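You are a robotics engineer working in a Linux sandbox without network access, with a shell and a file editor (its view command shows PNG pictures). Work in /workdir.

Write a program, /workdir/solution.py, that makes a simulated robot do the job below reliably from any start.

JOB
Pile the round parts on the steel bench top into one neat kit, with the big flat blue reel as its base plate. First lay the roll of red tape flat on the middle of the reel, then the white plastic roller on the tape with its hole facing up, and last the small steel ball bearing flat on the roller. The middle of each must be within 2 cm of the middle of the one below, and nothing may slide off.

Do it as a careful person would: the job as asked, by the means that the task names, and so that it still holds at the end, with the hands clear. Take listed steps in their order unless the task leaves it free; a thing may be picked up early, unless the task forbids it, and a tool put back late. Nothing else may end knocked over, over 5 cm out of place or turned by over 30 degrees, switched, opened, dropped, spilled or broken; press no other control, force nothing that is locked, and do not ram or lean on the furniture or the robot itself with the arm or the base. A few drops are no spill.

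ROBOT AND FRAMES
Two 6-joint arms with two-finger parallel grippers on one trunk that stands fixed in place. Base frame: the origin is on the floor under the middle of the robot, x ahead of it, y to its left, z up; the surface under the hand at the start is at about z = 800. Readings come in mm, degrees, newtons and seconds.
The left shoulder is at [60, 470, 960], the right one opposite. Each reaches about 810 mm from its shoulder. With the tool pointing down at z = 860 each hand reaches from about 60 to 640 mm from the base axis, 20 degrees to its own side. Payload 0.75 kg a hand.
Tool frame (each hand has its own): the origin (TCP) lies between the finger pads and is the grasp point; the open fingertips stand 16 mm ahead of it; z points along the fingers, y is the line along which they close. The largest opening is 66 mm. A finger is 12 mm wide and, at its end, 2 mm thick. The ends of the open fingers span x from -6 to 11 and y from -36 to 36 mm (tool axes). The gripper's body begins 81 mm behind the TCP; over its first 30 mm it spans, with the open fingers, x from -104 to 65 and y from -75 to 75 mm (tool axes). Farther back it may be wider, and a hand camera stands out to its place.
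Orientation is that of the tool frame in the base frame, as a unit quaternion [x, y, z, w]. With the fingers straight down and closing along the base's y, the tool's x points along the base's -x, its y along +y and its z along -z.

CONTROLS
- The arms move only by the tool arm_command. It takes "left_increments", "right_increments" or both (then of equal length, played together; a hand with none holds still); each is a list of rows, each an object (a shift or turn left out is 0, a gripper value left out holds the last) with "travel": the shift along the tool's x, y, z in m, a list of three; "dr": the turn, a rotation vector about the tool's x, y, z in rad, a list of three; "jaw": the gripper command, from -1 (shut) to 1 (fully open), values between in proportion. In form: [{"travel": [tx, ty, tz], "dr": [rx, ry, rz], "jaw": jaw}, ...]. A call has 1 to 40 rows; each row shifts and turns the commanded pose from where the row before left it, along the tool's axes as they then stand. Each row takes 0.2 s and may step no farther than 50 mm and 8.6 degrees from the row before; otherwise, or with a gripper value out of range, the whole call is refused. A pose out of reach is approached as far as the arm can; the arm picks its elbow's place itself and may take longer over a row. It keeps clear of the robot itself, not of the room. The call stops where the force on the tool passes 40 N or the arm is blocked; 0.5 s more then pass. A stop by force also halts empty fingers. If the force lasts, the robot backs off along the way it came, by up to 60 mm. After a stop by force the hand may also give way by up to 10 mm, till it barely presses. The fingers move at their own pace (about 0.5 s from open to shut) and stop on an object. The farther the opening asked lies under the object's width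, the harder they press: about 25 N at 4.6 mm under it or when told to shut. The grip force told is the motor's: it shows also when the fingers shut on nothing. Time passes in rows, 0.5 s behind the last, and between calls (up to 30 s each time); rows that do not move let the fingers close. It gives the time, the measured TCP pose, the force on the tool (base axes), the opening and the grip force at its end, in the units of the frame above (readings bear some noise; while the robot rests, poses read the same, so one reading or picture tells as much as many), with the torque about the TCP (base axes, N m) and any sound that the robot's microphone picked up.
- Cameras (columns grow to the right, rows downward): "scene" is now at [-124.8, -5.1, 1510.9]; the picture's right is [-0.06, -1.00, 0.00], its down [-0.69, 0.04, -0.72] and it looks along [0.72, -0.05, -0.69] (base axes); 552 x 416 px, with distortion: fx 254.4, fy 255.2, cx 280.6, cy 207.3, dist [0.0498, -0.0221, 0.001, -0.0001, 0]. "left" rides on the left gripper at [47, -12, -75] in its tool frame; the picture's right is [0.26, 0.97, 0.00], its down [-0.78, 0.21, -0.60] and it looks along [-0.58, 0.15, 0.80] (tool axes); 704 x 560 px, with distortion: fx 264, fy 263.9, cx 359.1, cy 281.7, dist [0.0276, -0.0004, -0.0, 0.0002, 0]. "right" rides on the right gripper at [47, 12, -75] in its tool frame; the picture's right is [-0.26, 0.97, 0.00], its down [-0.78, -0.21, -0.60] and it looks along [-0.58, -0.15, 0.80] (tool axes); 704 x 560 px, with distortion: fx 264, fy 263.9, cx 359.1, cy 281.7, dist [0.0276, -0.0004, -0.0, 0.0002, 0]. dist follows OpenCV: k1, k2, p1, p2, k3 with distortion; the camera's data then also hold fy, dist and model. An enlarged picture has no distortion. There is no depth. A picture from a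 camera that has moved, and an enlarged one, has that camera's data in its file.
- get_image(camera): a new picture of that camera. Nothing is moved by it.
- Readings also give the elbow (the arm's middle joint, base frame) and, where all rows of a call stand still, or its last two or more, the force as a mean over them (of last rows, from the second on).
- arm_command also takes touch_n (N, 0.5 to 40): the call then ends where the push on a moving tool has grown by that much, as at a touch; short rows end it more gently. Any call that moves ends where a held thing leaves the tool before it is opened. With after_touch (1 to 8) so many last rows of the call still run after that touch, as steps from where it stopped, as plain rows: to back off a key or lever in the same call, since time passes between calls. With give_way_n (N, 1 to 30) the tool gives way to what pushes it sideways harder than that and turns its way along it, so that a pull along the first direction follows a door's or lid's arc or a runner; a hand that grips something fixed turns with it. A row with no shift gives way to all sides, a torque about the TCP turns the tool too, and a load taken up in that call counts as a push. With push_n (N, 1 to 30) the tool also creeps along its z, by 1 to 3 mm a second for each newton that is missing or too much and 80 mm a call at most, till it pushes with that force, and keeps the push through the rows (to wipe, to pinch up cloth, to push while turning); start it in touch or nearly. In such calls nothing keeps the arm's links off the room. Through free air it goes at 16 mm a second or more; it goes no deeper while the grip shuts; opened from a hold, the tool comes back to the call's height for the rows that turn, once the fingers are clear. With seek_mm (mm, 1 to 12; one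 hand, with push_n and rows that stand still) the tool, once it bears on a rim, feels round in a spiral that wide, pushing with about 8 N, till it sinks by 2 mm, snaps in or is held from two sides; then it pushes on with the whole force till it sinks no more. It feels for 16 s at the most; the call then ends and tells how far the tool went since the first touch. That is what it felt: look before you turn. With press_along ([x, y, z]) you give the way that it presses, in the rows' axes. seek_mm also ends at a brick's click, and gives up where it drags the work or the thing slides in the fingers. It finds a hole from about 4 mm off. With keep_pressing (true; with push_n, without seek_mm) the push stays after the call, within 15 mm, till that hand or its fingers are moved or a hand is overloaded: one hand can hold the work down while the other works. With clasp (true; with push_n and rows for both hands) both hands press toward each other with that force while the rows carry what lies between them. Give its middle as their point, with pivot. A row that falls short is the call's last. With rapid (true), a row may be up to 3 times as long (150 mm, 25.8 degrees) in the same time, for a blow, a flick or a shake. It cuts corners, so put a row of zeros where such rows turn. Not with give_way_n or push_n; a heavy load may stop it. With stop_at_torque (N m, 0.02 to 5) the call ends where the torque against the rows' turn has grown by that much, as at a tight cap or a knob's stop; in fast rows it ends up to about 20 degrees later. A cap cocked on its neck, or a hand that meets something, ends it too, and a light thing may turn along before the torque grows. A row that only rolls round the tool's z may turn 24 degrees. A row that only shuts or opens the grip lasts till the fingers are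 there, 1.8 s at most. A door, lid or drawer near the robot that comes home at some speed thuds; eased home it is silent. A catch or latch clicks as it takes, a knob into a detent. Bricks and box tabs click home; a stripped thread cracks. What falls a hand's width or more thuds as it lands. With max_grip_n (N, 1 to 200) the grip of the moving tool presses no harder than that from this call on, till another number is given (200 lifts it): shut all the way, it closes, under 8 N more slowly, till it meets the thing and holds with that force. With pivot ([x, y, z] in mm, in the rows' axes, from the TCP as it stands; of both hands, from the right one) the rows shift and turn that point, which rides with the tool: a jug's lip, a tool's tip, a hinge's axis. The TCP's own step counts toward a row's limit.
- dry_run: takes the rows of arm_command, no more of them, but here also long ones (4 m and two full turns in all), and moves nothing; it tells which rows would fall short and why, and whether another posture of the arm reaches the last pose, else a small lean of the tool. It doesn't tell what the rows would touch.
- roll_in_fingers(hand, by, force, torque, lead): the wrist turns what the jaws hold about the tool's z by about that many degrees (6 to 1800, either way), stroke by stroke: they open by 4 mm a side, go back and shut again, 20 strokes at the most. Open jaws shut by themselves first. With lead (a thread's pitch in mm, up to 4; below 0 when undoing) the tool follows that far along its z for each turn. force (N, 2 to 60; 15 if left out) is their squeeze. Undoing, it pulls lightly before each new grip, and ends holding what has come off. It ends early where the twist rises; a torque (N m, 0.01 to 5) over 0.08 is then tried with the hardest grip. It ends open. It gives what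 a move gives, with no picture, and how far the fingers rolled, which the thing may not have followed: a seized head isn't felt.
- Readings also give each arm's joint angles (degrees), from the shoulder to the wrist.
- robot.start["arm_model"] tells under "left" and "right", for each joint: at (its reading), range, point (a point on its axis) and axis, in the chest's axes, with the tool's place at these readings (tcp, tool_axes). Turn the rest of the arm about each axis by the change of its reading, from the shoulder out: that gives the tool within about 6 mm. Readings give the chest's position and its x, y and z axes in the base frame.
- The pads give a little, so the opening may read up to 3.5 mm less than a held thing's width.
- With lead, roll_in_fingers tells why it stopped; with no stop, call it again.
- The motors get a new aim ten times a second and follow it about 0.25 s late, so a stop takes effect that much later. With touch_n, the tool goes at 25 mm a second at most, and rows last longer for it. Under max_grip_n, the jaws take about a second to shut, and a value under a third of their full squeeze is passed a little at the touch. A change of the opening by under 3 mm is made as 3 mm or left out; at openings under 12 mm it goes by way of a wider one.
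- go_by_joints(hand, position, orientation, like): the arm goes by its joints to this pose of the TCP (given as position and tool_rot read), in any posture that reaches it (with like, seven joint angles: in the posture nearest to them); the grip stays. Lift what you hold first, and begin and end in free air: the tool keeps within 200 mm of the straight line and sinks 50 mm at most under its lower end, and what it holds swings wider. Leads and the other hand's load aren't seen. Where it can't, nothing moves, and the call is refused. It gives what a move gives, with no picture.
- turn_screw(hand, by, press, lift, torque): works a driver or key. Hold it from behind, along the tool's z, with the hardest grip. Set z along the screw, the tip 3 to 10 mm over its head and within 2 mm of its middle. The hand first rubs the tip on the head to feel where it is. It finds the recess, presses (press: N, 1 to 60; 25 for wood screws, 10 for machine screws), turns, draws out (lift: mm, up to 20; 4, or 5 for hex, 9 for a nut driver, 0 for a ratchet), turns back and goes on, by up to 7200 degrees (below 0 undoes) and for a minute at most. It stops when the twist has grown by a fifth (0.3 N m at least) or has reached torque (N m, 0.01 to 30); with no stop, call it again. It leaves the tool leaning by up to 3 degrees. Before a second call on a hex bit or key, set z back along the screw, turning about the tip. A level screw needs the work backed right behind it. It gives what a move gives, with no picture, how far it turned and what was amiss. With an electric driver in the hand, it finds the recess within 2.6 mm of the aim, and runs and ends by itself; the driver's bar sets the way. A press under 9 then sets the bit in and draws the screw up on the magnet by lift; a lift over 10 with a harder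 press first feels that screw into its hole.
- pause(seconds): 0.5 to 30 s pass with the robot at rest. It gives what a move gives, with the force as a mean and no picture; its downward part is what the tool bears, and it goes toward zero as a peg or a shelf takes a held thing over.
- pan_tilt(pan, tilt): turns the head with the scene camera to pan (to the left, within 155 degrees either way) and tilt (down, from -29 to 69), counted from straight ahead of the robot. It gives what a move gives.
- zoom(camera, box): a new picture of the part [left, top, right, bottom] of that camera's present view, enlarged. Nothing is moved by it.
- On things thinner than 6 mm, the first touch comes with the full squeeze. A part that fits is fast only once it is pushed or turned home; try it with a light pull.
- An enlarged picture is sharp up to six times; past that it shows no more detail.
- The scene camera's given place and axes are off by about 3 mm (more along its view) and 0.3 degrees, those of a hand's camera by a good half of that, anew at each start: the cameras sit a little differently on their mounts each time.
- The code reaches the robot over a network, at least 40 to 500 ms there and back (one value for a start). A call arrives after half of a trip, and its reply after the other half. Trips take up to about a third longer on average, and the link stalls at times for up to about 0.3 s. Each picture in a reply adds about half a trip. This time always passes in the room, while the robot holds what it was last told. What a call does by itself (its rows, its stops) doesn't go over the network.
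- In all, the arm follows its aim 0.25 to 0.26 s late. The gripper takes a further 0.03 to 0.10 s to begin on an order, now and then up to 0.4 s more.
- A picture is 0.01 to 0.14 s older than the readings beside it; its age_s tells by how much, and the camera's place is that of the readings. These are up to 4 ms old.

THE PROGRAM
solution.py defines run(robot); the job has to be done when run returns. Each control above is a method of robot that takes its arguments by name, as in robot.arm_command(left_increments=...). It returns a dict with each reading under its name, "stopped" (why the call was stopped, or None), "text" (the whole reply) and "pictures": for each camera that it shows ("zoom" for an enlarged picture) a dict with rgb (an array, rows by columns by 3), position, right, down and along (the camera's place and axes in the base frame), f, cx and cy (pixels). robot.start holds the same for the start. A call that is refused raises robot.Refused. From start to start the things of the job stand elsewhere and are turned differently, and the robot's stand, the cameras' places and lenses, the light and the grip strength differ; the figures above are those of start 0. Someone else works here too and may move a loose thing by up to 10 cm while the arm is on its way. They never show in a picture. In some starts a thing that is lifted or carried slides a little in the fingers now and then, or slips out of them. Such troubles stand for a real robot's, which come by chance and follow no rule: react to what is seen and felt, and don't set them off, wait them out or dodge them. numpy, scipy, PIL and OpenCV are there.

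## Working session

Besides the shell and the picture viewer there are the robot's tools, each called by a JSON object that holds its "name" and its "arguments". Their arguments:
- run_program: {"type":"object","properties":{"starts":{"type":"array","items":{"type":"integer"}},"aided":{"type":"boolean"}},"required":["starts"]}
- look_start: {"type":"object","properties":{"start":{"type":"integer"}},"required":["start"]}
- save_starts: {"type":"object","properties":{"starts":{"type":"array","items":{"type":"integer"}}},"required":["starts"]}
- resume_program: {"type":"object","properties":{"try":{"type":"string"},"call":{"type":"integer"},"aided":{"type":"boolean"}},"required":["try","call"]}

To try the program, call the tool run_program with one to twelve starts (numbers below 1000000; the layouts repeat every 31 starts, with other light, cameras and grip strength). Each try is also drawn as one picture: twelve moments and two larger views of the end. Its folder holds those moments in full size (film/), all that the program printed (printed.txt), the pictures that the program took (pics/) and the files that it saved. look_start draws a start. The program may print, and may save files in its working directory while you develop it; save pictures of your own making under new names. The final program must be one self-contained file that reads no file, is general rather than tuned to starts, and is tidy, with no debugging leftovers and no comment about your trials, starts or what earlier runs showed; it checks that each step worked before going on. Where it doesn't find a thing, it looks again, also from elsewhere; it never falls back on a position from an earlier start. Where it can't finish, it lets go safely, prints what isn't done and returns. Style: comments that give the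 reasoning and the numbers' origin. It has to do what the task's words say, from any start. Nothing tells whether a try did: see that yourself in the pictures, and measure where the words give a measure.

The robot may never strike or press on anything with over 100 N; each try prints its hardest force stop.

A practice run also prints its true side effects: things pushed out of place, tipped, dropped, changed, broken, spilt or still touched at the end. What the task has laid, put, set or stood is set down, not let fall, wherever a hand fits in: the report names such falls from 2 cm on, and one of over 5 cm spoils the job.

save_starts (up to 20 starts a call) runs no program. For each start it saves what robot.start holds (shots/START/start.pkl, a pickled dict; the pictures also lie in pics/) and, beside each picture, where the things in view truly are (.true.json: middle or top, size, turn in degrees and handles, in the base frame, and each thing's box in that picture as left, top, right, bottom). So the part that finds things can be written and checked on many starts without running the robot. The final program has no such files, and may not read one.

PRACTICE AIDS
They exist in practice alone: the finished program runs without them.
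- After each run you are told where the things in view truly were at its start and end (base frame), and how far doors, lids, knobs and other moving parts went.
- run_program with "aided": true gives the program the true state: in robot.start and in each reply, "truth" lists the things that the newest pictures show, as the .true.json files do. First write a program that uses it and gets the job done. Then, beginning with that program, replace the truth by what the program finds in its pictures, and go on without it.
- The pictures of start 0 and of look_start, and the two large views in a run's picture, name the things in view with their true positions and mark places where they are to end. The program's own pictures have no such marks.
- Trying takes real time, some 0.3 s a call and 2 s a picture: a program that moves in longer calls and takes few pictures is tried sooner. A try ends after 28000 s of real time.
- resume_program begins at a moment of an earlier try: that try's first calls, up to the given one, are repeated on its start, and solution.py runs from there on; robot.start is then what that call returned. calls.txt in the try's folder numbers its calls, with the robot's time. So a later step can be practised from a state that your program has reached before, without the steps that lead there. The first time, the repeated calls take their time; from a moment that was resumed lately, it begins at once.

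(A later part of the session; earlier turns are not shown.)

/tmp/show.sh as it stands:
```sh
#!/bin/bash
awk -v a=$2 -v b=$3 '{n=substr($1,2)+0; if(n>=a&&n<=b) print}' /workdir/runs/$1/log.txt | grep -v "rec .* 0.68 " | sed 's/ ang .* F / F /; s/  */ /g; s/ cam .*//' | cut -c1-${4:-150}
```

```bash
cd /workdir && /tmp/show.sh 021_start139 38 75 190 | head -90; cat runs/021_start139/printed.txt; ls runs/021_start139
```

```text
[38 t52] BENCH reel [620.4 -28.7 812. ] on None; tape [621.7 -30.5 831. ] on reel; roller [620.3 267.9 830. ] on None; bearing [ 458.7 -181.3 812. ] on None; front 316.0
[38 t52] PLAN left roller cost 20.1 tilt 22 yaws 0 0 None [380. 120. 800.]
[39 t60] l go [342. 368. 960.] err [-3.6 0.4 -6.5] F [-5. 2. 2.] q [129. -0. 53.] bias [0. 0. 0. 0. 0.] w 66.0
[40 t63] l go [578. 283. 940.] err [-2.4 -1.4 -4. ] F [-18. 1. -2.] q [79. 0. 53.] bias [0. 0.1 0.2 0. 0. ] w 66.0
[41 t65] l go [588. 280. 887.] err [-1.6 -1. -3.8] F [ 3. -0. 6.] q [81. 0. 46.] bias [ 0.1 0.1 0.7 0. -0.4] w 66.0
[42 t65] rec roller 0.58 shares [100. 72. 76. 79.] [612.2 261.9 826.1] 3.4deg
[42 t65] locate roller [612.1 258.6 830. ] d [-8.2 -9.4] tcp-top [-31.4 9.9 56.3] lean [ 3. -1.1 -1.2] rise 2.8
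[43 t67] l go [590. 267. 861.] err [-0.2 1.3 -0.1] F [-16. 1. 3.] q [79. -5. 45.] bias [-0. 0. 0.8 -0.1 -0.6] w 66.0
[44 t67] rec roller 0.6 shares [100. 76. 81. 76.] [612.9 258.6 831. ] 0.2deg
[44 t67] locate roller [612.8 258.5 830. ] d [ 0.7 -0.1] tcp-top [-24.1 1.2 32.3] lean [ 3.1 -0.9 -1.3] rise 1.9
[45 t69] l go [600. 264. 830.] err [ 1. 0.1 -0.2] F [-17. 1. 3.] q [76. -5. 42.] bias [-0. 0.2 0.6 -0. -0.5] w 66.0
[46 t69] rec roller 0.6 shares [100. 34. 94. 96.] [612.6 258.1 830.3] 0.1deg
[46 t69] locate roller [612.6 258.1 830. ] d [-0.2 -0.4] tcp-top [-13.2 0.5 1.8] lean [ 3. -0.9 -1.2] rise 1.6
[47 t71] l go [613. 258. 826.] err [-0.3 -0.1 0.5] F [-20. 0. 3.] q [72. -5. 44.] bias [-0. 0.1 0.6 -0. -0.4] w 66.0
[48 t72] jaw 0 58.7 [613.5 257.3 826.4]
[49 t74] l go [613. 257. 850.] err [-1.7 -0. -9.3] F [ 1. -2. -10.] q [70. -5. 48.] bias [-0. 0.6 0.7 -0. -0.5] w 58.7
[50 t76] !! arm_command stopped in row 6 (left hand): the held thing left the tool; the commanded pose is now the measured one
[50 t76] XX follow the left arm stopped in row 6 (left hand): the held thing left the tool; the commanded pose is now the measured one
[51 t78] jaw 67.6 66.0 [569.1 215. 851.2]
[52 t80] l go [562. 219. 891.] err [ 2.7 -0.2 14.8] F [ 1. -1. -9.] q [78. -5. 50.] bias [-0. -0.1 0.3 0.1 -0.2] w 66.0
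[53 t81] l go [559. 220. 938.] err [1.3 0.2 5.2] F [ 2. 1. -8.] q [75. -5. 56.] bias [ 0. -0.3 0.1 0. -0.1] w 66.0
[54 t82] jaw 66.0 66.0 [559.6 219.8 943.7]
[55 t84] l go [328. 336. 958.] err [-1.3 1.1 -0.7] F [14. 1. -1.] q [129. -4. 54.] bias [ 0. -0.3 0.1 0. -0.1] w 66.0
[60 t86] BENCH reel [620.4 -28.8 812. ] on None; tape [621.7 -30.5 831. ] on reel; roller [600. 252.1 830. ] on None; bearing [ 458.7 -181.3 812. ] on None; front 316.0
[60 t86] PLAN left roller cost 20.1 tilt 22 yaws 0 0 None [410. 120. 800.]
[61 t94] l go [338. 358. 958.] err [-1.8 0.7 -4.2] F [-0. 1. 6.] q [128. -5. 54.] bias [ 0. -0.3 0.1 0. -0.1] w 66.0
[62 t97] l go [559. 269. 938.] err [-2.4 -0.5 -5.9] F [-17. -1. -1.] q [82. -4. 53.] bias [ 0. -0. 0.3 0. -0.1] w 66.0
[63 t98] l go [568. 265. 886.] err [-2. 1.1 -5. ] F [ 2. -1. 5.] q [84. -5. 46.] bias [-0. 0.2 0.4 -0. -0.1] w 66.0
[64 t98] rec roller 0.58 shares [100. 68. 82. 97.] [593.1 243.3 830. ] 0.1deg
[64 t98] locate roller [593.1 243.3 830. ] d [-6.9 -8.7] tcp-top [-33.2 11.2 52.3] lean [ 3. -0.8 -1.2] rise 1.6
[65 t101] l go [572. 252. 862.] err [ 0.8 0.4 -0.1] F [-15. 1. 3.] q [82. -6. 43.] bias [ 0. 0.3 0.3 -0. -0.2] w 66.0
[66 t101] rec roller 0.6 shares [100. 73. 68. 86.] [592.8 242.8 829.8] 0.1deg
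[66 t101] locate roller [592.9 242.8 830. ] d [-0.2 -0.5] tcp-top [-22.5 1. 33.4] lean [ 3. -0.9 -1.2] rise 1.7
[67 t103] l go [580. 248. 831.] err [ 0.2 -0.8 0.1] F [-17. 1. 2.] q [81. -5. 40.] bias [ 0. 0.2 0.4 -0. -0.3] w 66.0
[68 t103] rec roller 0.6 shares [100. 37. 86. 64.] [592.4 242.5 829.9] 0.2deg
[68 t103] locate roller [592.4 242.5 830. ] d [-0.5 -0.3] tcp-top [-13.7 -0.3 2.5] lean [ 3. -0.7 -1.2] rise 1.8
[69 t105] l go [593. 242. 825.] err [-1.1 -1.2 -0.8] F [-19. -0. 3.] q [77. -5. 42.] bias [ 0. 0.2 0.6 -0. -0.4] w 66.0
[70 t106] jaw 0 59.1 [592. 241.6 824.7]
[71 t107] l go [592. 242. 849.] err [-2.3 -0. -7. ] F [ 3. -0. -11.] q [76. -5. 45.] bias [ 0. 0.5 0.8 -0. -0.5] w 59.1
[72 t110] !! arm_command stopped in row 8 (left hand): the held thing left the tool; the commanded pose is now the measured one
[72 t110] XX follow the left arm stopped in row 8 (left hand): the held thing left the tool; the commanded pose is now the measured one
[73 t111] jaw 67.6 66.0 [509.6 168.1 849. ]
[74 t113] l go [503. 173. 889.] err [0. 0.4 7.4] F [ 6. -1. -8.] q [87. -5. 45.] bias [ 0. -0. 0.8 -0.2 -0.3] w 66.0
[75 t115] l go [496. 178. 938.] err [ 2.9 -1.8 8.6] F [ 2. -0. -9.] q [85. -4. 52.] bias [ 0. -0.4 0.5 -0.1 -0.4] w 66.0
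Once more: the left arm stopped in row 6 (left hand): the held thing left the tool; the commanded pose is now the measured one.
Once more: the left arm stopped in row 8 (left hand): the held thing left the tool; the commanded pose is now the measured one.
Once more: the right arm stopped in row 4 (right hand): the held thing left the tool; the commanded pose is now the measured one.
Once more: the right arm stopped in row 5 (right hand): the held thing left the tool; the commanded pose is now the measured one.
The kit is complete.
calls.txt
film
film.png
log.txt
looks.pkl
pics
printed.txt
solution.py
```

{"name": "run_program", "arguments": {"starts": [200,201,202,203,204,205,206,207,208,209,210,211]}}

```text
start 200: the program ran to its end; ended at 160 s after 115 calls; force stops 0; side effects: none; picture: runs/022_start200/film.png
truly, at the start (base frame, mm): insulating tape middle [585.0, -281.0, 809.0], turned -94.0 degrees; component reel middle [425.0, -81.0, 806.0], turned 2.0 degrees; idler roller middle [489.0, 181.0, 815.0], turned -176.0 degrees; ball bearing middle [466.0, -389.0, 806.0], turned -100.0 degrees; paste stencil middle [499.0, -695.0, 810.0], turned 90.0 degrees; solder bar middle [421.0, -340.0, 612.0], turned -88.0 degrees; open paste jar middle [510.0, 356.0, 833.0], turned -90.0 degrees; bars drawer middle [529.0, -250.0, 633.0], slid to 0.0 (shut 0.0, open 363.0); solder bar middle [423.0, -159.0, 612.0], turned -87.0 degrees; paste stencil middle [800.0, -571.0, 1040.0], turned -90.0 degrees; paste stencil middle [814.0, -572.0, 992.0], turned -90.0 degrees; paste stencil middle [800.0, -572.0, 896.0], turned -90.0 degrees
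truly, at the end (base frame, mm): insulating tape middle [425.0, -80.0, 821.0], turned -77.0 degrees; component reel middle [425.0, -81.0, 806.0], turned 2.0 degrees; idler roller middle [424.0, -83.0, 846.0], turned 173.0 degrees; ball bearing middle [426.0, -83.0, 867.0], turned -65.0 degrees; lid middle [500.0, 596.0, 868.0], turned -80.0 degrees; solder paste jar middle [500.0, 596.0, 836.0], turned -80.0 degrees; lid middle [470.0, 716.0, 868.0], turned -105.0 degrees; open paste jar middle [510.0, 356.0, 833.0], turned -90.0 degrees; solder paste jar middle [470.0, 716.0, 836.0], turned -105.0 degrees; paste stencil middle [499.0, -695.0, 810.0], turned 90.0 degrees; viscometer power switch middle [696.0, 530.0, 846.0], turned to 0.0 degrees (shut 0.0, open 90.0); paste spatula middle [420.0, 645.0, 613.0], turned -96.0 degrees; solder bar middle [421.0, -340.0, 612.0], turned -88.0 degrees; spatulas drawer middle [529.0, 650.0, 633.0], slid to 0.0 (shut 0.0, open 363.0)
truly, parts that move: bars drawer slides from 0 (shut) to 363 (open) mm: 0 at the start, 0 to 0 on the way, 0 at the end; viscometer power switch turns from 0 (shut) to 90 (open) degrees: 0 at the start, 0 to 0 on the way, 0 at the end; spatulas drawer slides from 0 (shut) to 363 (open) mm: 0 at the start, 0 to 0 on the way, 0 at the end; tension gauge power switch turns from 0 (shut) to 90 (open) degrees: 0 at the start, 0 to 0 on the way, 0 at the end
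Once more: the tape is no longer where it was.
The kit is complete.

start 201: the program ran to its end; ended at 362 s after 208 calls; force stops 0; side effects: none; picture: runs/022_start201/film.png
truly, at the start (base frame, mm): insulating tape middle [544.0, -239.0, 809.0], turned 142.0 degrees; component reel middle [614.0, -31.0, 806.0], turned -156.0 degrees; idler roller middle [613.0, 263.0, 815.0], turned -39.0 degrees; ball bearing middle [454.0, -183.0, 806.0], turned 149.0 degrees
truly, at the end (base frame, mm): insulating tape middle [615.0, -31.0, 821.0], turned -160.0 degrees; component reel middle [614.0, -31.0, 806.0], turned -156.0 degrees; idler roller middle [619.0, -31.0, 846.0], turned -88.0 degrees; ball bearing middle [618.0, -31.0, 867.0], turned -163.0 degrees; open paste jar middle [535.0, 480.0, 833.0], turned -90.0 degrees; paste stencil middle [449.0, -745.0, 810.0], turned 90.0 degrees; solder paste jar middle [525.0, 720.0, 836.0], turned -80.0 degrees; viscometer power switch middle [646.0, 480.0, 846.0], turned to 0.0 degrees (shut 0.0, open 90.0); paste spatula middle [370.0, 595.0, 613.0], turned -96.0 degrees; lid middle [495.0, 840.0, 868.0], turned -105.0 degrees; solder bar middle [371.0, -390.0, 612.0], turned -88.0 degrees; spatulas drawer middle [479.0, 600.0, 633.0], slid to 0.0 (shut 0.0, open 363.0); solder paste jar middle [495.0, 840.0, 836.0], turned -105.0 degrees; viscometer spindle middle [740.0, 480.0, 1047.0], turned to 0.0 degrees (shut 0.0, open 360.0); bars drawer middle [479.0, -300.0, 633.0], slid to 0.0 (shut 0.0, open 363.0); paste stencil middle [750.0, -621.0, 1040.0], turned -90.0 degrees
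truly, parts that move: viscometer power switch turns from 0 (shut) to 90 (open) degrees: 0 at the start, 0 to 0 on the way, 0 at the end; spatulas drawer slides from 0 (shut) to 363 (open) mm: 0 at the start, 0 to 0 on the way, 0 at the end; viscometer spindle turns from 0 (shut) to 360 (open) degrees: 0 at the start, 0 to 0 on the way, 0 at the end; bars drawer slides from 0 (shut) to 363 (open) mm: 0 at the start, 0 to 0 on the way, 0 at the end; tension gauge power switch turns from 0 (shut) to 90 (open) degrees: 0 at the start, 0 to 0 on the way, 0 at the end; viscometer head slides from 0 (shut) to 56 (open) mm: 0 at the start, 0 to 0 on the way, 0 at the end; paste mixer start button slides from 0 (shut) to 4 (open) mm: -0 at the start, -0 to -0 on the way, -0 at the end
Once more: the roller is no longer where it was.
Once more: the right arm stopped in row 5 (right hand): the held thing left the tool; the commanded pose is now the measured one.
Once more: the right arm stopped in row 5 (right hand): the held thing left the tool; the commanded pose is now the measured one.
Once more: the right arm stopped in row 1 (right hand): the held thing left the tool; the commanded pose is now the measured one.
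The kit is complete.

start 202: the program ran to its end; ended at 355 s after 210 calls; force stops 0; side effects: none; picture: runs/022_start202/film.png
truly, at the start (base frame, mm): insulating tape middle [490.0, -278.0, 809.0], turned -72.0 degrees; component reel middle [549.0, 65.0, 806.0], turned 70.0 degrees; idler roller middle [515.0, 233.0, 815.0], turned -68.0 degrees; ball bearing middle [406.0, -202.0, 806.0], turned 89.0 degrees; paste stencil middle [499.0, -695.0, 810.0], turned 90.0 degrees; open paste jar middle [510.0, 459.0, 833.0], turned -90.0 degrees
truly, at the end (base frame, mm): insulating tape middle [546.0, 65.0, 821.0], turned -3.0 degrees; component reel middle [549.0, 65.0, 806.0], turned 70.0 degrees; idler roller middle [547.0, 64.0, 846.0], turned -79.0 degrees; ball bearing middle [547.0, 66.0, 867.0], turned 116.0 degrees; open paste jar middle [510.0, 459.0, 833.0], turned -90.0 degrees; lid middle [500.0, 699.0, 868.0], turned -80.0 degrees; solder paste jar middle [500.0, 699.0, 836.0], turned -80.0 degrees; paste stencil middle [499.0, -695.0, 810.0], turned 90.0 degrees; lid middle [470.0, 819.0, 868.0], turned -105.0 degrees; solder paste jar middle [470.0, 819.0, 836.0], turned -105.0 degrees; viscometer power switch middle [696.0, 530.0, 846.0], turned to 0.0 degrees (shut 0.0, open 90.0); paste spatula middle [420.0, 645.0, 613.0], turned -96.0 degrees; solder bar middle [421.0, -340.0, 612.0], turned -88.0 degrees; spatulas drawer middle [529.0, 650.0, 633.0], slid to 0.0 (shut 0.0, open 363.0)
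truly, parts that move: viscometer power switch turns from 0 (shut) to 90 (open) degrees: 0 at the start, 0 to 0 on the way, 0 at the end; spatulas drawer slides from 0 (shut) to 363 (open) mm: 0 at the start, 0 to 0 on the way, 0 at the end; bars drawer slides from 0 (shut) to 363 (open) mm: 0 at the start, 0 to 0 on the way, 0 at the end; tension gauge power switch turns from 0 (shut) to 90 (open) degrees: 0 at the start, 0 to 0 on the way, 0 at the end; viscometer spindle turns from 0 (shut) to 360 (open) degrees: 0 at the start, 0 to 0 on the way, 0 at the end
Once more: the left arm stopped in row 9 (left hand): the held thing left the tool; the commanded pose is now the measured one.
Once more: the right arm stopped in row 7 (right hand): the held thing left the tool; the commanded pose is now the measured one.
The kit is complete.

start 203: the program ran to its end; ended at 148 s after 118 calls; force stops 0; side effects: none; picture: runs/022_start203/film.png
truly, at the start (base frame, mm): insulating tape middle [667.0, -215.0, 809.0], turned 74.0 degrees; component reel middle [510.0, -55.0, 806.0], turned 3.0 degrees; idler roller middle [562.0, 135.0, 815.0], turned 24.0 degrees; ball bearing middle [484.0, -230.0, 806.0], turned -152.0 degrees; paste stencil middle [499.0, -745.0, 810.0], turned 90.0 degrees; open paste jar middle [510.0, 427.0, 833.0], turned -90.0 degrees
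truly, at the end (base frame, mm): insulating tape middle [511.0, -53.0, 821.0], turned 98.0 degrees; component reel middle [510.0, -55.0, 806.0], turned 3.0 degrees; idler roller middle [513.0, -57.0, 846.0], turned 34.0 degrees; ball bearing middle [514.0, -57.0, 867.0], turned -139.0 degrees; open paste jar middle [510.0, 427.0, 833.0], turned -90.0 degrees; solder paste jar middle [500.0, 667.0, 836.0], turned -80.0 degrees; lid middle [470.0, 787.0, 868.0], turned -105.0 degrees; paste stencil middle [499.0, -745.0, 810.0], turned 90.0 degrees; solder paste jar middle [470.0, 787.0, 836.0], turned -105.0 degrees; paste spatula middle [419.0, 595.0, 613.0], turned -95.0 degrees; viscometer power switch middle [696.0, 480.0, 846.0], turned to 0.0 degrees (shut 0.0, open 90.0); solder bar middle [422.0, -390.0, 612.0], turned -88.0 degrees; spatulas drawer middle [529.0, 600.0, 633.0], slid to 0.0 (shut 0.0, open 363.0)
truly, parts that move: spatulas drawer slides from 0 (shut) to 363 (open) mm: 0 at the start, 0 to 0 on the way, 0 at the end; viscometer power switch turns from 0 (shut) to 90 (open) degrees: 0 at the start, 0 to 0 on the way, 0 at the end; bars drawer slides from 0 (shut) to 363 (open) mm: 0 at the start, 0 to 0 on the way, 0 at the end; tension gauge power switch turns from 0 (shut) to 90 (open) degrees: 0 at the start, 0 to 0 on the way, 0 at the end; viscometer spindle turns from 0 (shut) to 360 (open) degrees: 0 at the start, 0 to 0 on the way, 0 at the end
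Once more: the tape is no longer where it was.
The kit is complete.

start 204: the program ran to its end; ended at 160 s after 103 calls; force stops 0; side effects: none; picture: runs/022_start204/film.png
truly, at the start (base frame, mm): insulating tape middle [515.0, -177.0, 809.0], turned 170.0 degrees; component reel middle [434.0, 82.0, 806.0], turned -153.0 degrees; idler roller middle [483.0, 389.0, 815.0], turned -169.0 degrees; ball bearing middle [368.0, -207.0, 806.0], turned 135.0 degrees
truly, at the end (base frame, mm): insulating tape middle [431.0, 79.0, 821.0], turned -142.0 degrees; component reel middle [434.0, 82.0, 806.0], turned -154.0 degrees; idler roller middle [430.0, 78.0, 846.0], turned 153.0 degrees; ball bearing middle [427.0, 76.0, 867.0], turned -169.0 degrees; open paste jar middle [460.0, 566.0, 833.0], turned -90.0 degrees; paste stencil middle [449.0, -745.0, 810.0], turned 90.0 degrees; lid middle [450.0, 806.0, 868.0], turned -80.0 degrees; viscometer power switch middle [646.0, 480.0, 846.0], turned to 0.0 degrees (shut 0.0, open 90.0); solder paste jar middle [450.0, 806.0, 836.0], turned -80.0 degrees; paste spatula middle [370.0, 595.0, 613.0], turned -96.0 degrees; solder bar middle [371.0, -390.0, 612.0], turned -88.0 degrees; spatulas drawer middle [479.0, 600.0, 633.0], slid to 0.0 (shut 0.0, open 363.0); viscometer spindle middle [740.0, 480.0, 1047.0], turned to 0.0 degrees (shut 0.0, open 360.0); paste stencil middle [750.0, -621.0, 1040.0], turned -90.0 degrees; bars drawer middle [479.0, -300.0, 633.0], slid to 0.0 (shut 0.0, open 363.0); paste stencil middle [750.0, -622.0, 896.0], turned -90.0 degrees
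truly, parts that move: viscometer power switch turns from 0 (shut) to 90 (open) degrees: 0 at the start, 0 to 0 on the way, 0 at the end; spatulas drawer slides from 0 (shut) to 363 (open) mm: 0 at the start, 0 to 0 on the way, 0 at the end; viscometer spindle turns from 0 (shut) to 360 (open) degrees: 0 at the start, 0 to 0 on the way, 0 at the end; paste mixer start button slides from 0 (shut) to 4 (open) mm: -0 at the start, -0 to -0 on the way, -0 at the end; bars drawer slides from 0 (shut) to 363 (open) mm: 0 at the start, 0 to 0 on the way, 0 at the end; tension gauge power switch turns from 0 (shut) to 90 (open) degrees: 0 at the start, 0 to 0 on the way, 0 at the end; viscometer head slides from 0 (shut) to 56 (open) mm: 0 at the start, 0 to 0 on the way, 0 at the end
The kit is complete.

start 205: the program ran to its end; ended at 167 s after 129 calls; force stops 0; side effects: none; picture: runs/022_start205/film.png
truly, at the start (base frame, mm): insulating tape middle [501.0, -414.0, 809.0], turned -33.0 degrees; component reel middle [597.0, -96.0, 806.0], turned -179.0 degrees; idler roller middle [507.0, 129.0, 815.0], turned 38.0 degrees; ball bearing middle [352.0, -373.0, 806.0], turned -123.0 degrees; solder bar middle [371.0, -390.0, 612.0], turned -88.0 degrees; bars drawer middle [479.0, -300.0, 633.0], slid to 0.0 (shut 0.0, open 363.0); paste stencil middle [449.0, -745.0, 810.0], turned 90.0 degrees
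truly, at the end (base frame, mm): insulating tape middle [597.0, -97.0, 821.0], turned 34.0 degrees; component reel middle [597.0, -96.0, 806.0], turned -179.0 degrees; idler roller middle [598.0, -96.0, 846.0], turned -2.0 degrees; ball bearing middle [596.0, -96.0, 867.0], turned -47.0 degrees; lid middle [450.0, 634.0, 868.0], turned -80.0 degrees; solder paste jar middle [450.0, 634.0, 836.0], turned -80.0 degrees; open paste jar middle [460.0, 394.0, 833.0], turned -90.0 degrees; lid middle [420.0, 754.0, 868.0], turned -105.0 degrees; solder paste jar middle [420.0, 754.0, 836.0], turned -105.0 degrees; paste stencil middle [449.0, -745.0, 810.0], turned 90.0 degrees; viscometer power switch middle [646.0, 480.0, 846.0], turned to 0.0 degrees (shut 0.0, open 90.0); paste spatula middle [370.0, 595.0, 613.0], turned -96.0 degrees; solder bar middle [371.0, -390.0, 612.0], turned -88.0 degrees; spatulas drawer middle [479.0, 600.0, 633.0], slid to 0.0 (shut 0.0, open 363.0); viscometer spindle middle [740.0, 480.0, 1047.0], turned to 0.0 degrees (shut 0.0, open 360.0); paste stencil middle [750.0, -621.0, 1040.0], turned -90.0 degrees
truly, parts that move: bars drawer slides from 0 (shut) to 363 (open) mm: 0 at the start, 0 to 0 on the way, 0 at the end; spatulas drawer slides from 0 (shut) to 363 (open) mm: 0 at the start, 0 to 0 on the way, 0 at the end; viscometer spindle turns from 0 (shut) to 360 (open) degrees: 0 at the start, 0 to 0 on the way, 0 at the end; viscometer power switch turns from 0 (shut) to 90 (open) degrees: 0 at the start, 0 to 0 on the way, 0 at the end; tension gauge power switch turns from 0 (shut) to 90 (open) degrees: 0 at the start, 0 to 0 on the way, 0 at the end
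The kit is complete.

start 206: the program ran to its end; ended at 141 s after 117 calls; force stops 0; side effects: none; picture: runs/022_start206/film.png
truly, at the start (base frame, mm): insulating tape middle [557.0, -331.0, 809.0], turned 89.0 degrees; component reel middle [436.0, 7.0, 806.0], turned 72.0 degrees; idler roller middle [375.0, 204.0, 815.0], turned 37.0 degrees; ball bearing middle [364.0, -220.0, 806.0], turned 156.0 degrees; open paste jar middle [460.0, 438.0, 833.0], turned -90.0 degrees
truly, at the end (base frame, mm): insulating tape middle [434.0, 5.0, 821.0], turned 113.0 degrees; component reel middle [436.0, 7.0, 806.0], turned 72.0 degrees; idler roller middle [436.0, 5.0, 846.0], turned 14.0 degrees; ball bearing middle [435.0, 5.0, 867.0], turned 169.0 degrees; open paste jar middle [460.0, 438.0, 833.0], turned -90.0 degrees; lid middle [450.0, 678.0, 868.0], turned -80.0 degrees; solder paste jar middle [450.0, 678.0, 836.0], turned -80.0 degrees; paste stencil middle [449.0, -695.0, 810.0], turned 90.0 degrees; lid middle [420.0, 798.0, 868.0], turned -105.0 degrees; solder paste jar middle [420.0, 798.0, 836.0], turned -105.0 degrees; viscometer power switch middle [646.0, 530.0, 846.0], turned to 0.0 degrees (shut 0.0, open 90.0); paste spatula middle [370.0, 645.0, 613.0], turned -96.0 degrees; spatulas drawer middle [479.0, 650.0, 633.0], slid to 0.0 (shut 0.0, open 363.0); solder bar middle [371.0, -340.0, 612.0], turned -88.0 degrees; viscometer spindle middle [740.0, 530.0, 1047.0], turned to 0.0 degrees (shut 0.0, open 360.0); paste stencil middle [750.0, -571.0, 1040.0], turned -90.0 degrees
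truly, parts that move: viscometer power switch turns from 0 (shut) to 90 (open) degrees: 0 at the start, 0 to 0 on the way, 0 at the end; viscometer spindle turns from 0 (shut) to 360 (open) degrees: 0 at the start, 0 to 0 on the way, 0 at the end; spatulas drawer slides from 0 (shut) to 363 (open) mm: 0 at the start, 0 to 0 on the way, 0 at the end; bars drawer slides from 0 (shut) to 363 (open) mm: 0 at the start, 0 to 0 on the way, 0 at the end; tension gauge power switch turns from 0 (shut) to 90 (open) degrees: 0 at the start, 0 to 0 on the way, 0 at the end
Once more: the roller is no longer where it was.
The kit is complete.

start 207: the program ran to its end; ended at 203 s after 144 calls; force stops 0; side effects: none; picture: runs/022_start207/film.png
truly, at the start (base frame, mm): insulating tape middle [456.0, -367.0, 809.0], turned 57.0 degrees; component reel middle [522.0, -148.0, 806.0], turned -150.0 degrees; idler roller middle [461.0, 79.0, 815.0], turned 163.0 degrees; ball bearing middle [376.0, -409.0, 806.0], turned -100.0 degrees; paste stencil middle [750.0, -571.0, 1040.0], turned -90.0 degrees; paste stencil middle [449.0, -695.0, 810.0], turned 90.0 degrees; solder bar middle [373.0, -159.0, 612.0], turned -87.0 degrees; paste stencil middle [764.0, -571.0, 1136.0], turned -90.0 degrees; paste stencil middle [770.0, -573.0, 1088.0], turned -90.0 degrees; paste stencil middle [764.0, -572.0, 992.0], turned -90.0 degrees; paste stencil middle [770.0, -568.0, 944.0], turned -90.0 degrees; paste stencil middle [750.0, -572.0, 896.0], turned -90.0 degrees; open paste jar middle [460.0, 340.0, 833.0], turned -90.0 degrees
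truly, at the end (base frame, mm): insulating tape middle [520.0, -150.0, 821.0], turned 77.0 degrees; component reel middle [522.0, -148.0, 806.0], turned -151.0 degrees; idler roller middle [523.0, -148.0, 846.0], turned 123.0 degrees; ball bearing middle [522.0, -150.0, 867.0], turned -63.0 degrees; lid middle [450.0, 580.0, 868.0], turned -80.0 degrees; solder paste jar middle [450.0, 580.0, 836.0], turned -80.0 degrees; lid middle [420.0, 700.0, 868.0], turned -105.0 degrees; solder paste jar middle [420.0, 700.0, 836.0], turned -105.0 degrees; open paste jar middle [460.0, 340.0, 833.0], turned -90.0 degrees; paste stencil middle [449.0, -695.0, 810.0], turned 90.0 degrees; viscometer power switch middle [646.0, 530.0, 846.0], turned to 0.0 degrees (shut 0.0, open 90.0); paste spatula middle [370.0, 645.0, 613.0], turned -96.0 degrees; spatulas drawer middle [479.0, 650.0, 633.0], slid to 0.0 (shut 0.0, open 363.0); solder bar middle [371.0, -340.0, 612.0], turned -88.0 degrees; viscometer spindle middle [740.0, 530.0, 1047.0], turned to 0.0 degrees (shut 0.0, open 360.0); paste stencil middle [750.0, -571.0, 1040.0], turned -90.0 degrees
truly, parts that move: viscometer power switch turns from 0 (shut) to 90 (open) degrees: 0 at the start, 0 to 0 on the way, 0 at the end; viscometer spindle turns from 0 (shut) to 360 (open) degrees: 0 at the start, 0 to 0 on the way, 0 at the end; spatulas drawer slides from 0 (shut) to 363 (open) mm: 0 at the start, 0 to 0 on the way, 0 at the end; bars drawer slides from 0 (shut) to 363 (open) mm: 0 at the start, 0 to 0 on the way, 0 at the end; tension gauge power switch turns from 0 (shut) to 90 (open) degrees: 0 at the start, 0 to 0 on the way, 0 at the end
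Once more: the roller is no longer where it was.
The kit is complete.

start 208: the program ran to its end; ended at 172 s after 118 calls; force stops 0; side effects: none; picture: runs/022_start208/film.png
truly, at the start (base frame, mm): insulating tape middle [491.0, -284.0, 809.0], turned -5.0 degrees; component reel middle [610.0, -109.0, 806.0], turned -132.0 degrees; idler roller middle [413.0, 145.0, 815.0], turned 59.0 degrees; ball bearing middle [392.0, -279.0, 806.0], turned 96.0 degrees; open paste jar middle [460.0, 376.0, 833.0], turned -90.0 degrees; bars drawer middle [479.0, -350.0, 633.0], slid to 0.0 (shut 0.0, open 363.0); solder bar middle [373.0, -259.0, 612.0], turned -87.0 degrees; solder bar middle [371.0, -440.0, 612.0], turned -88.0 degrees
truly, at the end (base frame, mm): insulating tape middle [611.0, -106.0, 821.0], turned -57.0 degrees; component reel middle [610.0, -109.0, 806.0], turned -132.0 degrees; idler roller middle [609.0, -107.0, 846.0], turned 31.0 degrees; ball bearing middle [610.0, -104.0, 867.0], turned 39.0 degrees; lid middle [450.0, 616.0, 868.0], turned -80.0 degrees; solder paste jar middle [450.0, 616.0, 836.0], turned -80.0 degrees; open paste jar middle [460.0, 376.0, 833.0], turned -90.0 degrees; lid middle [420.0, 736.0, 868.0], turned -105.0 degrees; solder paste jar middle [420.0, 736.0, 836.0], turned -105.0 degrees; paste stencil middle [449.0, -795.0, 810.0], turned 90.0 degrees; viscometer power switch middle [646.0, 430.0, 846.0], turned to 0.0 degrees (shut 0.0, open 90.0); solder bar middle [371.0, -440.0, 612.0], turned -88.0 degrees; paste spatula middle [370.0, 545.0, 613.0], turned -96.0 degrees; spatulas drawer middle [479.0, 550.0, 633.0], slid to 0.0 (shut 0.0, open 363.0); bars drawer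 middle [479.0, -350.0, 633.0], slid to 0.0 (shut 0.0, open 363.0); viscometer spindle middle [740.0, 430.0, 1047.0], turned to 0.0 degrees (shut 0.0, open 360.0)
truly, parts that move: bars drawer slides from 0 (shut) to 363 (open) mm: 0 at the start, 0 to 0 on the way, 0 at the end; viscometer power switch turns from 0 (shut) to 90 (open) degrees: 0 at the start, 0 to 0 on the way, 0 at the end; spatulas drawer slides from 0 (shut) to 363 (open) mm: 0 at the start, 0 to 0 on the way, 0 at the end; viscometer spindle turns from 0 (shut) to 360 (open) degrees: 0 at the start, 0 to 0 on the way, 0 at the end; tension gauge power switch turns from 0 (shut) to 90 (open) degrees: 0 at the start, 0 to 0 on the way, 0 at the end; paste mixer start button slides from 0 (shut) to 4 (open) mm: -0 at the start, -0 to -0 on the way, -0 at the end
Once more: the bearing is no longer where it was.
The kit is complete.

start 209: the program ran to its end; ended at 172 s after 117 calls; force stops 0; side effects: none; picture: runs/022_start209/film.png
truly, at the start (base frame, mm): insulating tape middle [471.0, -209.0, 809.0], turned 52.0 degrees; component reel middle [524.0, -7.0, 806.0], turned 177.0 degrees; idler roller middle [340.0, 178.0, 815.0], turned -90.0 degrees; ball bearing middle [333.0, -65.0, 806.0], turned 156.0 degrees; solder bar middle [373.0, -209.0, 612.0], turned -87.0 degrees
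truly, at the end (base frame, mm): insulating tape middle [524.0, -7.0, 821.0], turned 67.0 degrees; component reel middle [524.0, -7.0, 806.0], turned 177.0 degrees; idler roller middle [523.0, -5.0, 846.0], turned -131.0 degrees; ball bearing middle [520.0, -3.0, 867.0], turned 173.0 degrees; open paste jar middle [460.0, 447.0, 833.0], turned -90.0 degrees; lid middle [450.0, 687.0, 868.0], turned -80.0 degrees; solder paste jar middle [450.0, 687.0, 836.0], turned -80.0 degrees; paste stencil middle [449.0, -745.0, 810.0], turned 90.0 degrees; lid middle [420.0, 807.0, 868.0], turned -105.0 degrees; solder paste jar middle [420.0, 807.0, 836.0], turned -105.0 degrees; viscometer power switch middle [646.0, 480.0, 846.0], turned to 0.0 degrees (shut 0.0, open 90.0); paste spatula middle [370.0, 595.0, 613.0], turned -96.0 degrees; spatulas drawer middle [479.0, 600.0, 633.0], slid to 0.0 (shut 0.0, open 363.0); solder bar middle [371.0, -390.0, 612.0], turned -88.0 degrees; viscometer spindle middle [740.0, 480.0, 1047.0], turned to 0.0 degrees (shut 0.0, open 360.0); paste stencil middle [750.0, -621.0, 1040.0], turned -90.0 degrees
truly, parts that move: viscometer power switch turns from 0 (shut) to 90 (open) degrees: 0 at the start, 0 to 0 on the way, 0 at the end; spatulas drawer slides from 0 (shut) to 363 (open) mm: 0 at the start, 0 to 0 on the way, 0 at the end; viscometer spindle turns from 0 (shut) to 360 (open) degrees: 0 at the start, 0 to 0 on the way, 0 at the end; bars drawer slides from 0 (shut) to 363 (open) mm: 0 at the start, 0 to 0 on the way, 0 at the end; tension gauge power switch turns from 0 (shut) to 90 (open) degrees: 0 at the start, 0 to 0 on the way, 0 at the end; paste mixer start button slides from 0 (shut) to 4 (open) mm: -0 at the start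, -0 to -0 on the way, -0 at the end
Once more: the tape is no longer where it was.
The kit is complete.

start 210: the program ran to its end; ended at 131 s after 102 calls; force stops 0; side effects: none; picture: runs/022_start210/film.png
truly, at the start (base frame, mm): insulating tape middle [630.0, -353.0, 809.0], turned -44.0 degrees; component reel middle [510.0, -97.0, 806.0], turned -126.0 degrees; idler roller middle [403.0, 77.0, 815.0], turned 70.0 degrees; ball bearing middle [318.0, -252.0, 806.0], turned -17.0 degrees; bars drawer middle [479.0, -300.0, 633.0], slid to 0.0 (shut 0.0, open 363.0)
truly, at the end (base frame, mm): insulating tape middle [511.0, -96.0, 821.0], turned 24.0 degrees; component reel middle [510.0, -97.0, 806.0], turned -126.0 degrees; idler roller middle [511.0, -98.0, 846.0], turned 63.0 degrees; ball bearing middle [511.0, -99.0, 867.0], turned -20.0 degrees; lid middle [450.0, 612.0, 868.0], turned -80.0 degrees; solder paste jar middle [450.0, 612.0, 836.0], turned -80.0 degrees; open paste jar middle [460.0, 372.0, 833.0], turned -90.0 degrees; lid middle [420.0, 732.0, 868.0], turned -105.0 degrees; solder paste jar middle [420.0, 732.0, 836.0], turned -105.0 degrees; paste stencil middle [449.0, -745.0, 810.0], turned 90.0 degrees; viscometer power switch middle [646.0, 480.0, 846.0], turned to 0.0 degrees (shut 0.0, open 90.0); paste spatula middle [370.0, 595.0, 613.0], turned -96.0 degrees; spatulas drawer middle [479.0, 600.0, 633.0], slid to 0.0 (shut 0.0, open 363.0); solder bar middle [371.0, -390.0, 612.0], turned -88.0 degrees; viscometer spindle middle [740.0, 480.0, 1047.0], turned to 0.0 degrees (shut 0.0, open 360.0); paste stencil middle [750.0, -621.0, 1040.0], turned -90.0 degrees
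truly, parts that move: bars drawer slides from 0 (shut) to 363 (open) mm: 0 at the start, 0 to 0 on the way, 0 at the end; viscometer power switch turns from 0 (shut) to 90 (open) degrees: 0 at the start, 0 to 0 on the way, 0 at the end; spatulas drawer slides from 0 (shut) to 363 (open) mm: 0 at the start, 0 to 0 on the way, 0 at the end; viscometer spindle turns from 0 (shut) to 360 (open) degrees: 0 at the start, 0 to 0 on the way, 0 at the end; paste mixer start button slides from 0 (shut) to 4 (open) mm: -0 at the start, -0 to -0 on the way, -0 at the end; tension gauge power switch turns from 0 (shut) to 90 (open) degrees: 0 at the start, 0 to 0 on the way, 0 at the end
The kit is complete.

start 211: the program ran to its end; ended at 204 s after 145 calls; force stops 0; side effects: none; picture: runs/022_start211/film.png
truly, at the start (base frame, mm): insulating tape middle [616.0, -276.0, 809.0], turned -56.0 degrees; component reel middle [471.0, 77.0, 806.0], turned 160.0 degrees; idler roller middle [423.0, 255.0, 815.0], turned 98.0 degrees; ball bearing middle [440.0, -147.0, 806.0], turned 81.0 degrees
truly, at the end (base frame, mm): insulating tape middle [470.0, 77.0, 821.0], turned -2.0 degrees; component reel middle [471.0, 77.0, 806.0], turned 160.0 degrees; idler roller middle [471.0, 77.0, 846.0], turned 85.0 degrees; ball bearing middle [469.0, 75.0, 867.0], turned 53.0 degrees; open paste jar middle [574.0, 480.0, 833.0], turned -90.0 degrees; lid middle [564.0, 720.0, 868.0], turned -80.0 degrees; paste stencil middle [499.0, -745.0, 810.0], turned 90.0 degrees; paste spatula middle [420.0, 595.0, 613.0], turned -96.0 degrees; viscometer power switch middle [696.0, 480.0, 846.0], turned to 0.0 degrees (shut 0.0, open 90.0); solder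 bar middle [421.0, -390.0, 612.0], turned -88.0 degrees; spatulas drawer middle [529.0, 600.0, 633.0], slid to 0.0 (shut 0.0, open 363.0)
truly, parts that move: viscometer power switch turns from 0 (shut) to 90 (open) degrees: 0 at the start, 0 to 0 on the way, 0 at the end; spatulas drawer slides from 0 (shut) to 363 (open) mm: 0 at the start, 0 to 0 on the way, 0 at the end; bars drawer slides from 0 (shut) to 363 (open) mm: 0 at the start, 0 to 0 on the way, 0 at the end; tension gauge power switch turns from 0 (shut) to 90 (open) degrees: 0 at the start, 0 to 0 on the way, 0 at the end
Once more: the reel is no longer where it was.
The kit is complete.
```

View /workdir/runs/022_start201/film.png

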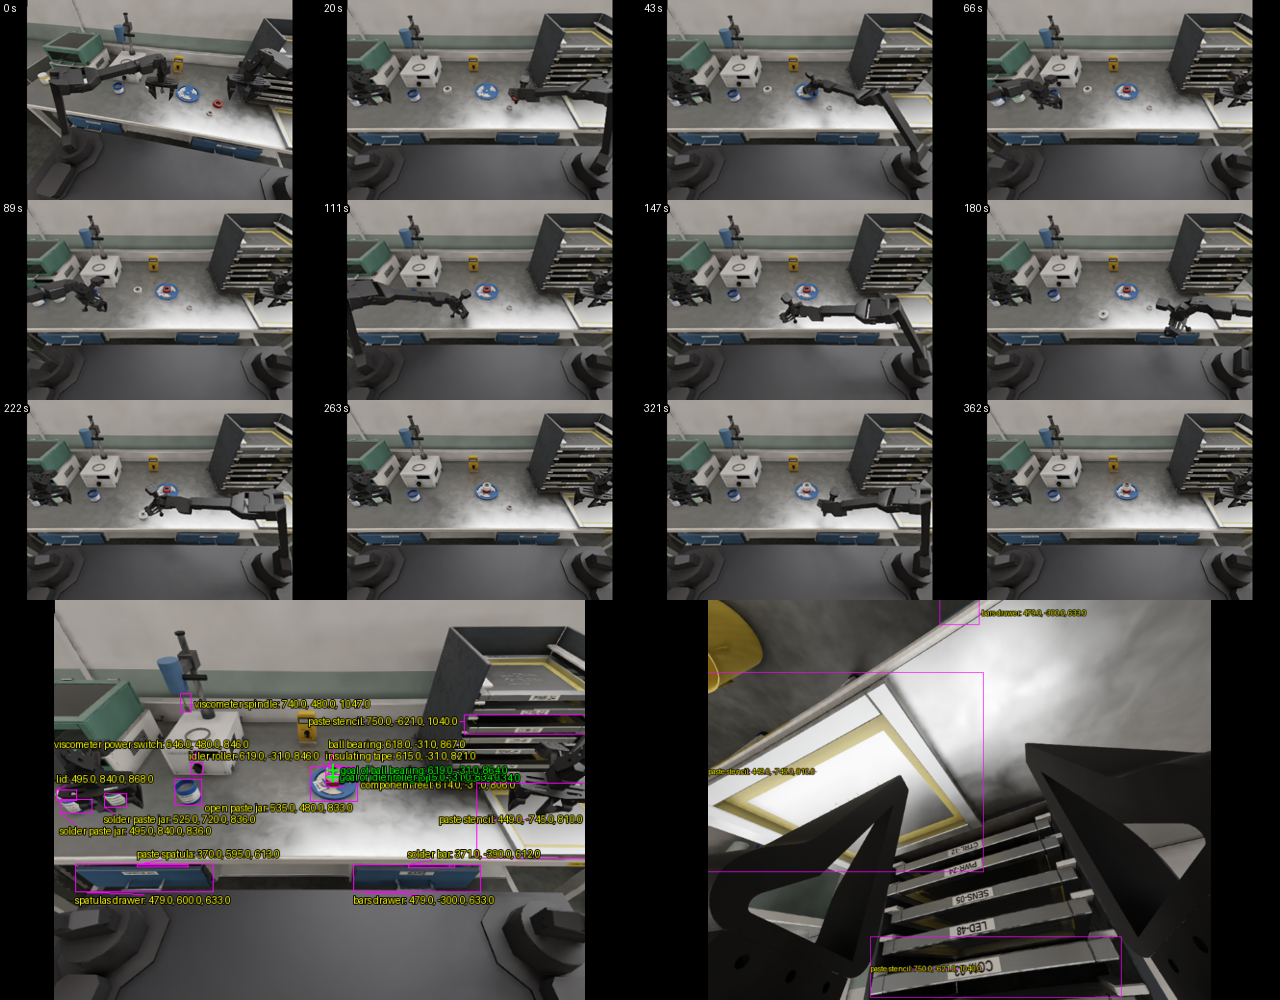

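```bash
cd /workdir && for d in runs/*; do n=${d##*start}; c=$(grep -c "left the tool" $d/printed.txt 2>/dev/null); if [ "${c:-0}" -gt 0 ]; then echo "$d layout $((n%31)) slips $c"; fi; done; echo; for d in runs/*; do n=${d##*start}; if [ $((n%31)) = 15 ]; then echo $d $(cat $d/printed.txt | wc -l); fi; done; grep -n -i "left the tool" runs/022_start201/calls.txt | cut -c1-200
```

```text
runs/008_start29 layout 29 slips 1
runs/011_start0 layout 0 slips 1
runs/011_start6 layout 6 slips 2
runs/011_start7 layout 7 slips 1
runs/011_start8 layout 8 slips 1
runs/012_start13 layout 13 slips 1
runs/012_start16 layout 16 slips 1
runs/012_start19 layout 19 slips 1
runs/012_start20 layout 20 slips 1
runs/012_start21 layout 21 slips 1
runs/017_start112 layout 19 slips 1
runs/018_start29 layout 29 slips 1
runs/018_start3 layout 3 slips 1
runs/019_start121 layout 28 slips 2
runs/021_start139 layout 15 slips 4
runs/021_start141 layout 17 slips 2
runs/021_start142 layout 18 slips 1
runs/021_start143 layout 19 slips 1
runs/021_start146 layout 22 slips 1
runs/022_start201 layout 15 slips 3
runs/022_start202 layout 16 slips 2

runs/006_start15 63
runs/012_start15 2
runs/016_start108 20
runs/021_start139 5
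runs/022_start201 5
```

```bash
cd /workdir && head -3 runs/022_start201/calls.txt | cut -c1-300; awk 'NR>=75 && NR<=208' runs/022_start201/calls.txt | cut -c1-110 | grep -v -E "zoom" | head -130; /tmp/show.sh 021_start139 145 178 190
```

```text
1 1.3 s pan_tilt
2 3.5 s go_by_joints
3 5.5 s go_by_joints
75 124.5 s arm_command
76 126.7 s arm_command
77 128.9 s go_by_joints
78 129.2 s get_image
82 139.5 s arm_command
83 142.7 s arm_command
84 144.5 s arm_command
85 144.8 s get_image
86 147.3 s arm_command
87 147.7 s get_image
88 149.9 s arm_command
89 150.2 s get_image
90 152.0 s arm_command
91 153.8 s arm_command
92 156.6 s arm_command
93 158.1 s arm_command
94 160.2 s arm_command
95 161.6 s arm_command
96 162.6 s arm_command
97 166.3 s arm_command
98 168.7 s go_by_joints
99 169.1 s get_image
103 179.5 s arm_command
104 182.8 s arm_command
105 184.6 s arm_command
106 184.9 s get_image
107 187.3 s arm_command
108 187.6 s get_image
109 189.8 s arm_command
110 190.1 s get_image
111 191.9 s arm_command
112 193.7 s arm_command
113 196.2 s arm_command
114 197.6 s arm_command
115 199.6 s arm_command
116 201.0 s arm_command
117 202.1 s arm_command
118 205.7 s arm_command
119 208.2 s go_by_joints
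120 208.5 s get_image
124 218.8 s arm_command
125 222.2 s arm_command
126 223.9 s arm_command
127 224.2 s get_image
128 226.5 s arm_command
129 226.8 s get_image
130 229.1 s arm_command
131 229.4 s get_image
132 231.2 s arm_command
133 233.3 s arm_command
134 235.4 s arm_command
135 239.4 s arm_command
136 239.7 s get_image
137 242.9 s arm_command
138 243.3 s get_image
139 245.1 s arm_command
140 246.4 s arm_command
141 247.6 s arm_command
142 248.8 s arm_command
143 250.1 s arm_command
144 251.1 s arm_command
145 252.1 s arm_command
146 254.2 s arm_command
147 255.6 s arm_command
148 256.6 s arm_command
149 260.4 s arm_command
150 262.4 s go_by_joints
151 262.8 s get_image
155 273.1 s arm_command
156 277.4 s arm_command
157 279.6 s arm_command
158 279.9 s get_image
159 282.3 s arm_command
160 282.6 s get_image
161 284.4 s arm_command
162 284.8 s get_image
163 286.6 s arm_command
164 288.2 s arm_command
165 289.9 s arm_command
166 291.0 s arm_command
167 292.4 s arm_command
168 294.4 s arm_command
169 296.1 s arm_command
170 297.3 s arm_command
171 301.6 s arm_command
172 303.5 s go_by_joints
173 303.8 s get_image
177 314.3 s arm_command
178 318.6 s arm_command
179 320.8 s arm_command
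180 321.1 s get_image
181 323.3 s arm_command
182 323.6 s get_image
183 325.4 s arm_command
184 325.8 s get_image
185 327.6 s arm_command
186 329.3 s arm_command
187 331.0 s arm_command
188 335.0 s arm_command
189 335.3 s get_image
190 338.4 s arm_command
191 338.7 s get_image
192 340.8 s arm_command
193 342.0 s arm_command
194 343.2 s arm_command
195 344.5 s arm_command
196 345.7 s arm_command
197 346.9 s arm_command
198 347.9 s arm_command
199 349.2 s arm_command
200 351.2 s arm_command
201 352.6 s arm_command
202 353.8 s arm_command
203 357.7 s arm_command
204 359.7 s go_by_joints
205 360.0 s get_image
[145 t213] BENCH reel [620.4 -28.7 812. ] on None; tape [621.3 -30.4 831. ] on reel; roller [623.6 -29.5 861. ] on tape; bearing [ 458.7 -181.3 812. ] on None; front 316.0
[145 t213] PLAN right bearing cost 17.6 tilt 46 yaws -60 0 roller [623.6 -29.5 861. ]
[146 t222] r go [ 289. -276. 961.] err [ 4.7 -6. 8.8] F [-0. -1. 4.] q [128. -5. 52.] bias [-0.3 0.9 1.4 -0.9 -0.5] w 66.0
[147 t226] r go [ 410. -175. 941.] err [ 5.5 -2.9 10.6] F [-16. -6. -0.] q [ 97. -53. 69.] bias [-0.1 0.6 0.8 -0.5 -0.4] w 66.0
[148 t229] r go [ 422. -165. 864.] err [ 3.1 -0.5 2.8] F [-15. -3. 4.] q [ 98. -57. 62.] bias [-0. 0.6 0.8 -0.3 -0.4] w 66.0
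[149 t229] rec bearing 0.58 shares [100. 100. 100. 89.] [ 454.2 -163.4 813.9] 3.9deg
[149 t229] locate bearing [ 452.4 -166.5 812. ] d [-6.3 14.9] tcp-top [-20.2 19.8 53.1] lean [ 0.3 2.1 -0.4] rise -1.7
[150 t231] r go [ 425. -155. 841.] err [ 2.1 -0.8 3.3] F [2. 0. 5.] q [ 99. -61. 57.] bias [ 0. 0.5 0.5 -0.3 -0.1] w 66.0
[151 t231] rec bearing 0.6 shares [100. 100. 100. 83.] [ 451.4 -166.1 811.2] 0.2deg
[151 t231] locate bearing [ 451.5 -166. 812. ] d [-0.9 0.5] tcp-top [-12.2 24.1 31.3] lean [ 0.1 1.9 -0.3] rise -1.0
[152 t232] r go [ 432. -158. 827.] err [1.1 0.4 0.7] F [-2. 0. 5.] q [ 99. -63. 55.] bias [-0. 0.5 0.5 0.1 -0.3] w 66.0
[153 t232] rec bearing 0.6 shares [100. 100. 94. 83.] [ 451.2 -166.5 811.6] 0.0deg
[153 t232] locate bearing [ 451.2 -166.5 812. ] d [-0.3 -0.5] tcp-top [-8.7 18.5 15.5] lean [ 0.2 2. -0.3] rise -0.5
[154 t234] r go [ 446. -164. 822.] err [ 0.9 1.1 -0.1] F [-14. -4. 4.] q [ 98. -64. 54.] bias [-0.1 0.6 0.4 0.2 -0.3] w 66.0
[155 t236] jaw 0 38.9 [ 446.7 -163.5 821.7]
[156 t238] !! arm_command stopped in row 4 (right hand): the held thing left the tool; the commanded pose is now the measured one
[156 t238] XX follow the right arm stopped in row 4 (right hand): the held thing left the tool; the commanded pose is now the measured one
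[157 t239] jaw 48.0 48.2 [ 445.3 -163.6 845.5]
[158 t241] r go [ 438. -161. 886.] err [0.7 0.5 7.3] F [-3. -3. -9.] q [ 98. -57. 59.] bias [-0.1 -0. 0.5 0.3 -0.4] w 48.2
[159 t243] r go [ 431. -166. 941.] err [-0.4 -0.6 3.3] F [-3. -1. -9.] q [ 97. -54. 64.] bias [-0.1 -0.3 0.6 0.2 -0.4] w 48.2
[160 t244] jaw 66.0 66.0 [ 430. -166.2 943.7]
[161 t248] r go [ 295. -283. 961.] err [0.2 0.1 2.4] F [11. 2. -2.] q [130. 1. 51.] bias [-0.1 -0.3 0.6 0.2 -0.4] w 66.0
[166 t250] BENCH reel [620.5 -28.7 812. ] on None; tape [621.3 -30.5 831. ] on reel; roller [623.7 -29.5 861. ] on tape; bearing [ 458.1 -179.3 812. ] on None; front 316.0
[166 t250] PLAN right bearing cost 22.6 tilt 46 yaws -60 0 roller [623.7 -29.5 861. ]
[167 t259] r go [ 288. -276. 961.] err [-0. -0.2 -3.5] F [ 0. -1. 6.] q [130. 1. 52.] bias [-0.1 -0.3 0.6 0.2 -0.4] w 66.0
[168 t263] r go [ 409. -173. 941.] err [-1.2 -0.9 -5.5] F [-15. -7. -0.] q [101. -54. 66.] bias [-0. 0.1 0.6 0.1 -0.3] w 66.0
[169 t265] r go [ 421. -163. 864.] err [-0.2 0.1 -2. ] F [-15. -3. 4.] q [100. -58. 59.] bias [ 0. 0.2 0.5 -0.1 -0.3] w 66.0
[170 t265] rec bearing 0.58 shares [100. 100. 100. 90.] [ 450.9 -163.9 813.1] 0.3deg
[170 t265] locate bearing [ 451. -164.1 812. ] d [-7.1 15.2] tcp-top [-23.2 19.6 48.2] lean [ 0.4 1.8 -0.5] rise -1.7
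[171 t267] r go [ 424. -153. 841.] err [ 0.3 0.6 -1.3] F [-15. -4. 4.] q [ 99. -61. 57.] bias [-0. 0.4 0.3 -0.2 -0.2] w 66.0
[172 t267] rec bearing 0.6 shares [100. 100. 100. 58.] [ 451. -164.2 811.3] 0.4deg
[172 t267] locate bearing [ 451. -164. 812.] d [-0. 0.1] tcp-top [-14.6 26.2 26.9] lean [ 0.1 2. -0.3] rise -0.8
[173 t269] r go [ 432. -156. 827.] err [-0.4 0.4 0.6] F [-15. -3. 6.] q [ 99. -62. 56.] bias [-0.1 0.3 0.5 -0.1 -0.2] w 66.0
[174 t269] rec bearing 0.6 shares [100. 100. 99. 76.] [ 450.3 -164.5 811.9] 0.2deg
[174 t269] locate bearing [ 450.4 -164.5 812. ] d [-0.6 -0.5] tcp-top [-9.9 18.2 15. ] lean [ 0.1 1.7 -0.3] rise -0.8
[175 t271] r go [ 445. -162. 822.] err [ 0.2 -0.4 -0.5] F [-15. -2. 5.] q [ 98. -63. 54.] bias [-0.1 0.4 0.4 -0.1 -0.2] w 66.0
[176 t272] jaw 0 38.9 [ 446.2 -162.5 821.6]
[177 t275] !! arm_command stopped in row 5 (right hand): the held thing left the tool; the commanded pose is now the measured one
[177 t275] XX follow the right arm stopped in row 5 (right hand): the held thing left the tool; the commanded pose is now the measured one
[178 t276] jaw 48.0 48.2 [ 445.4 -163.7 843.7]
```

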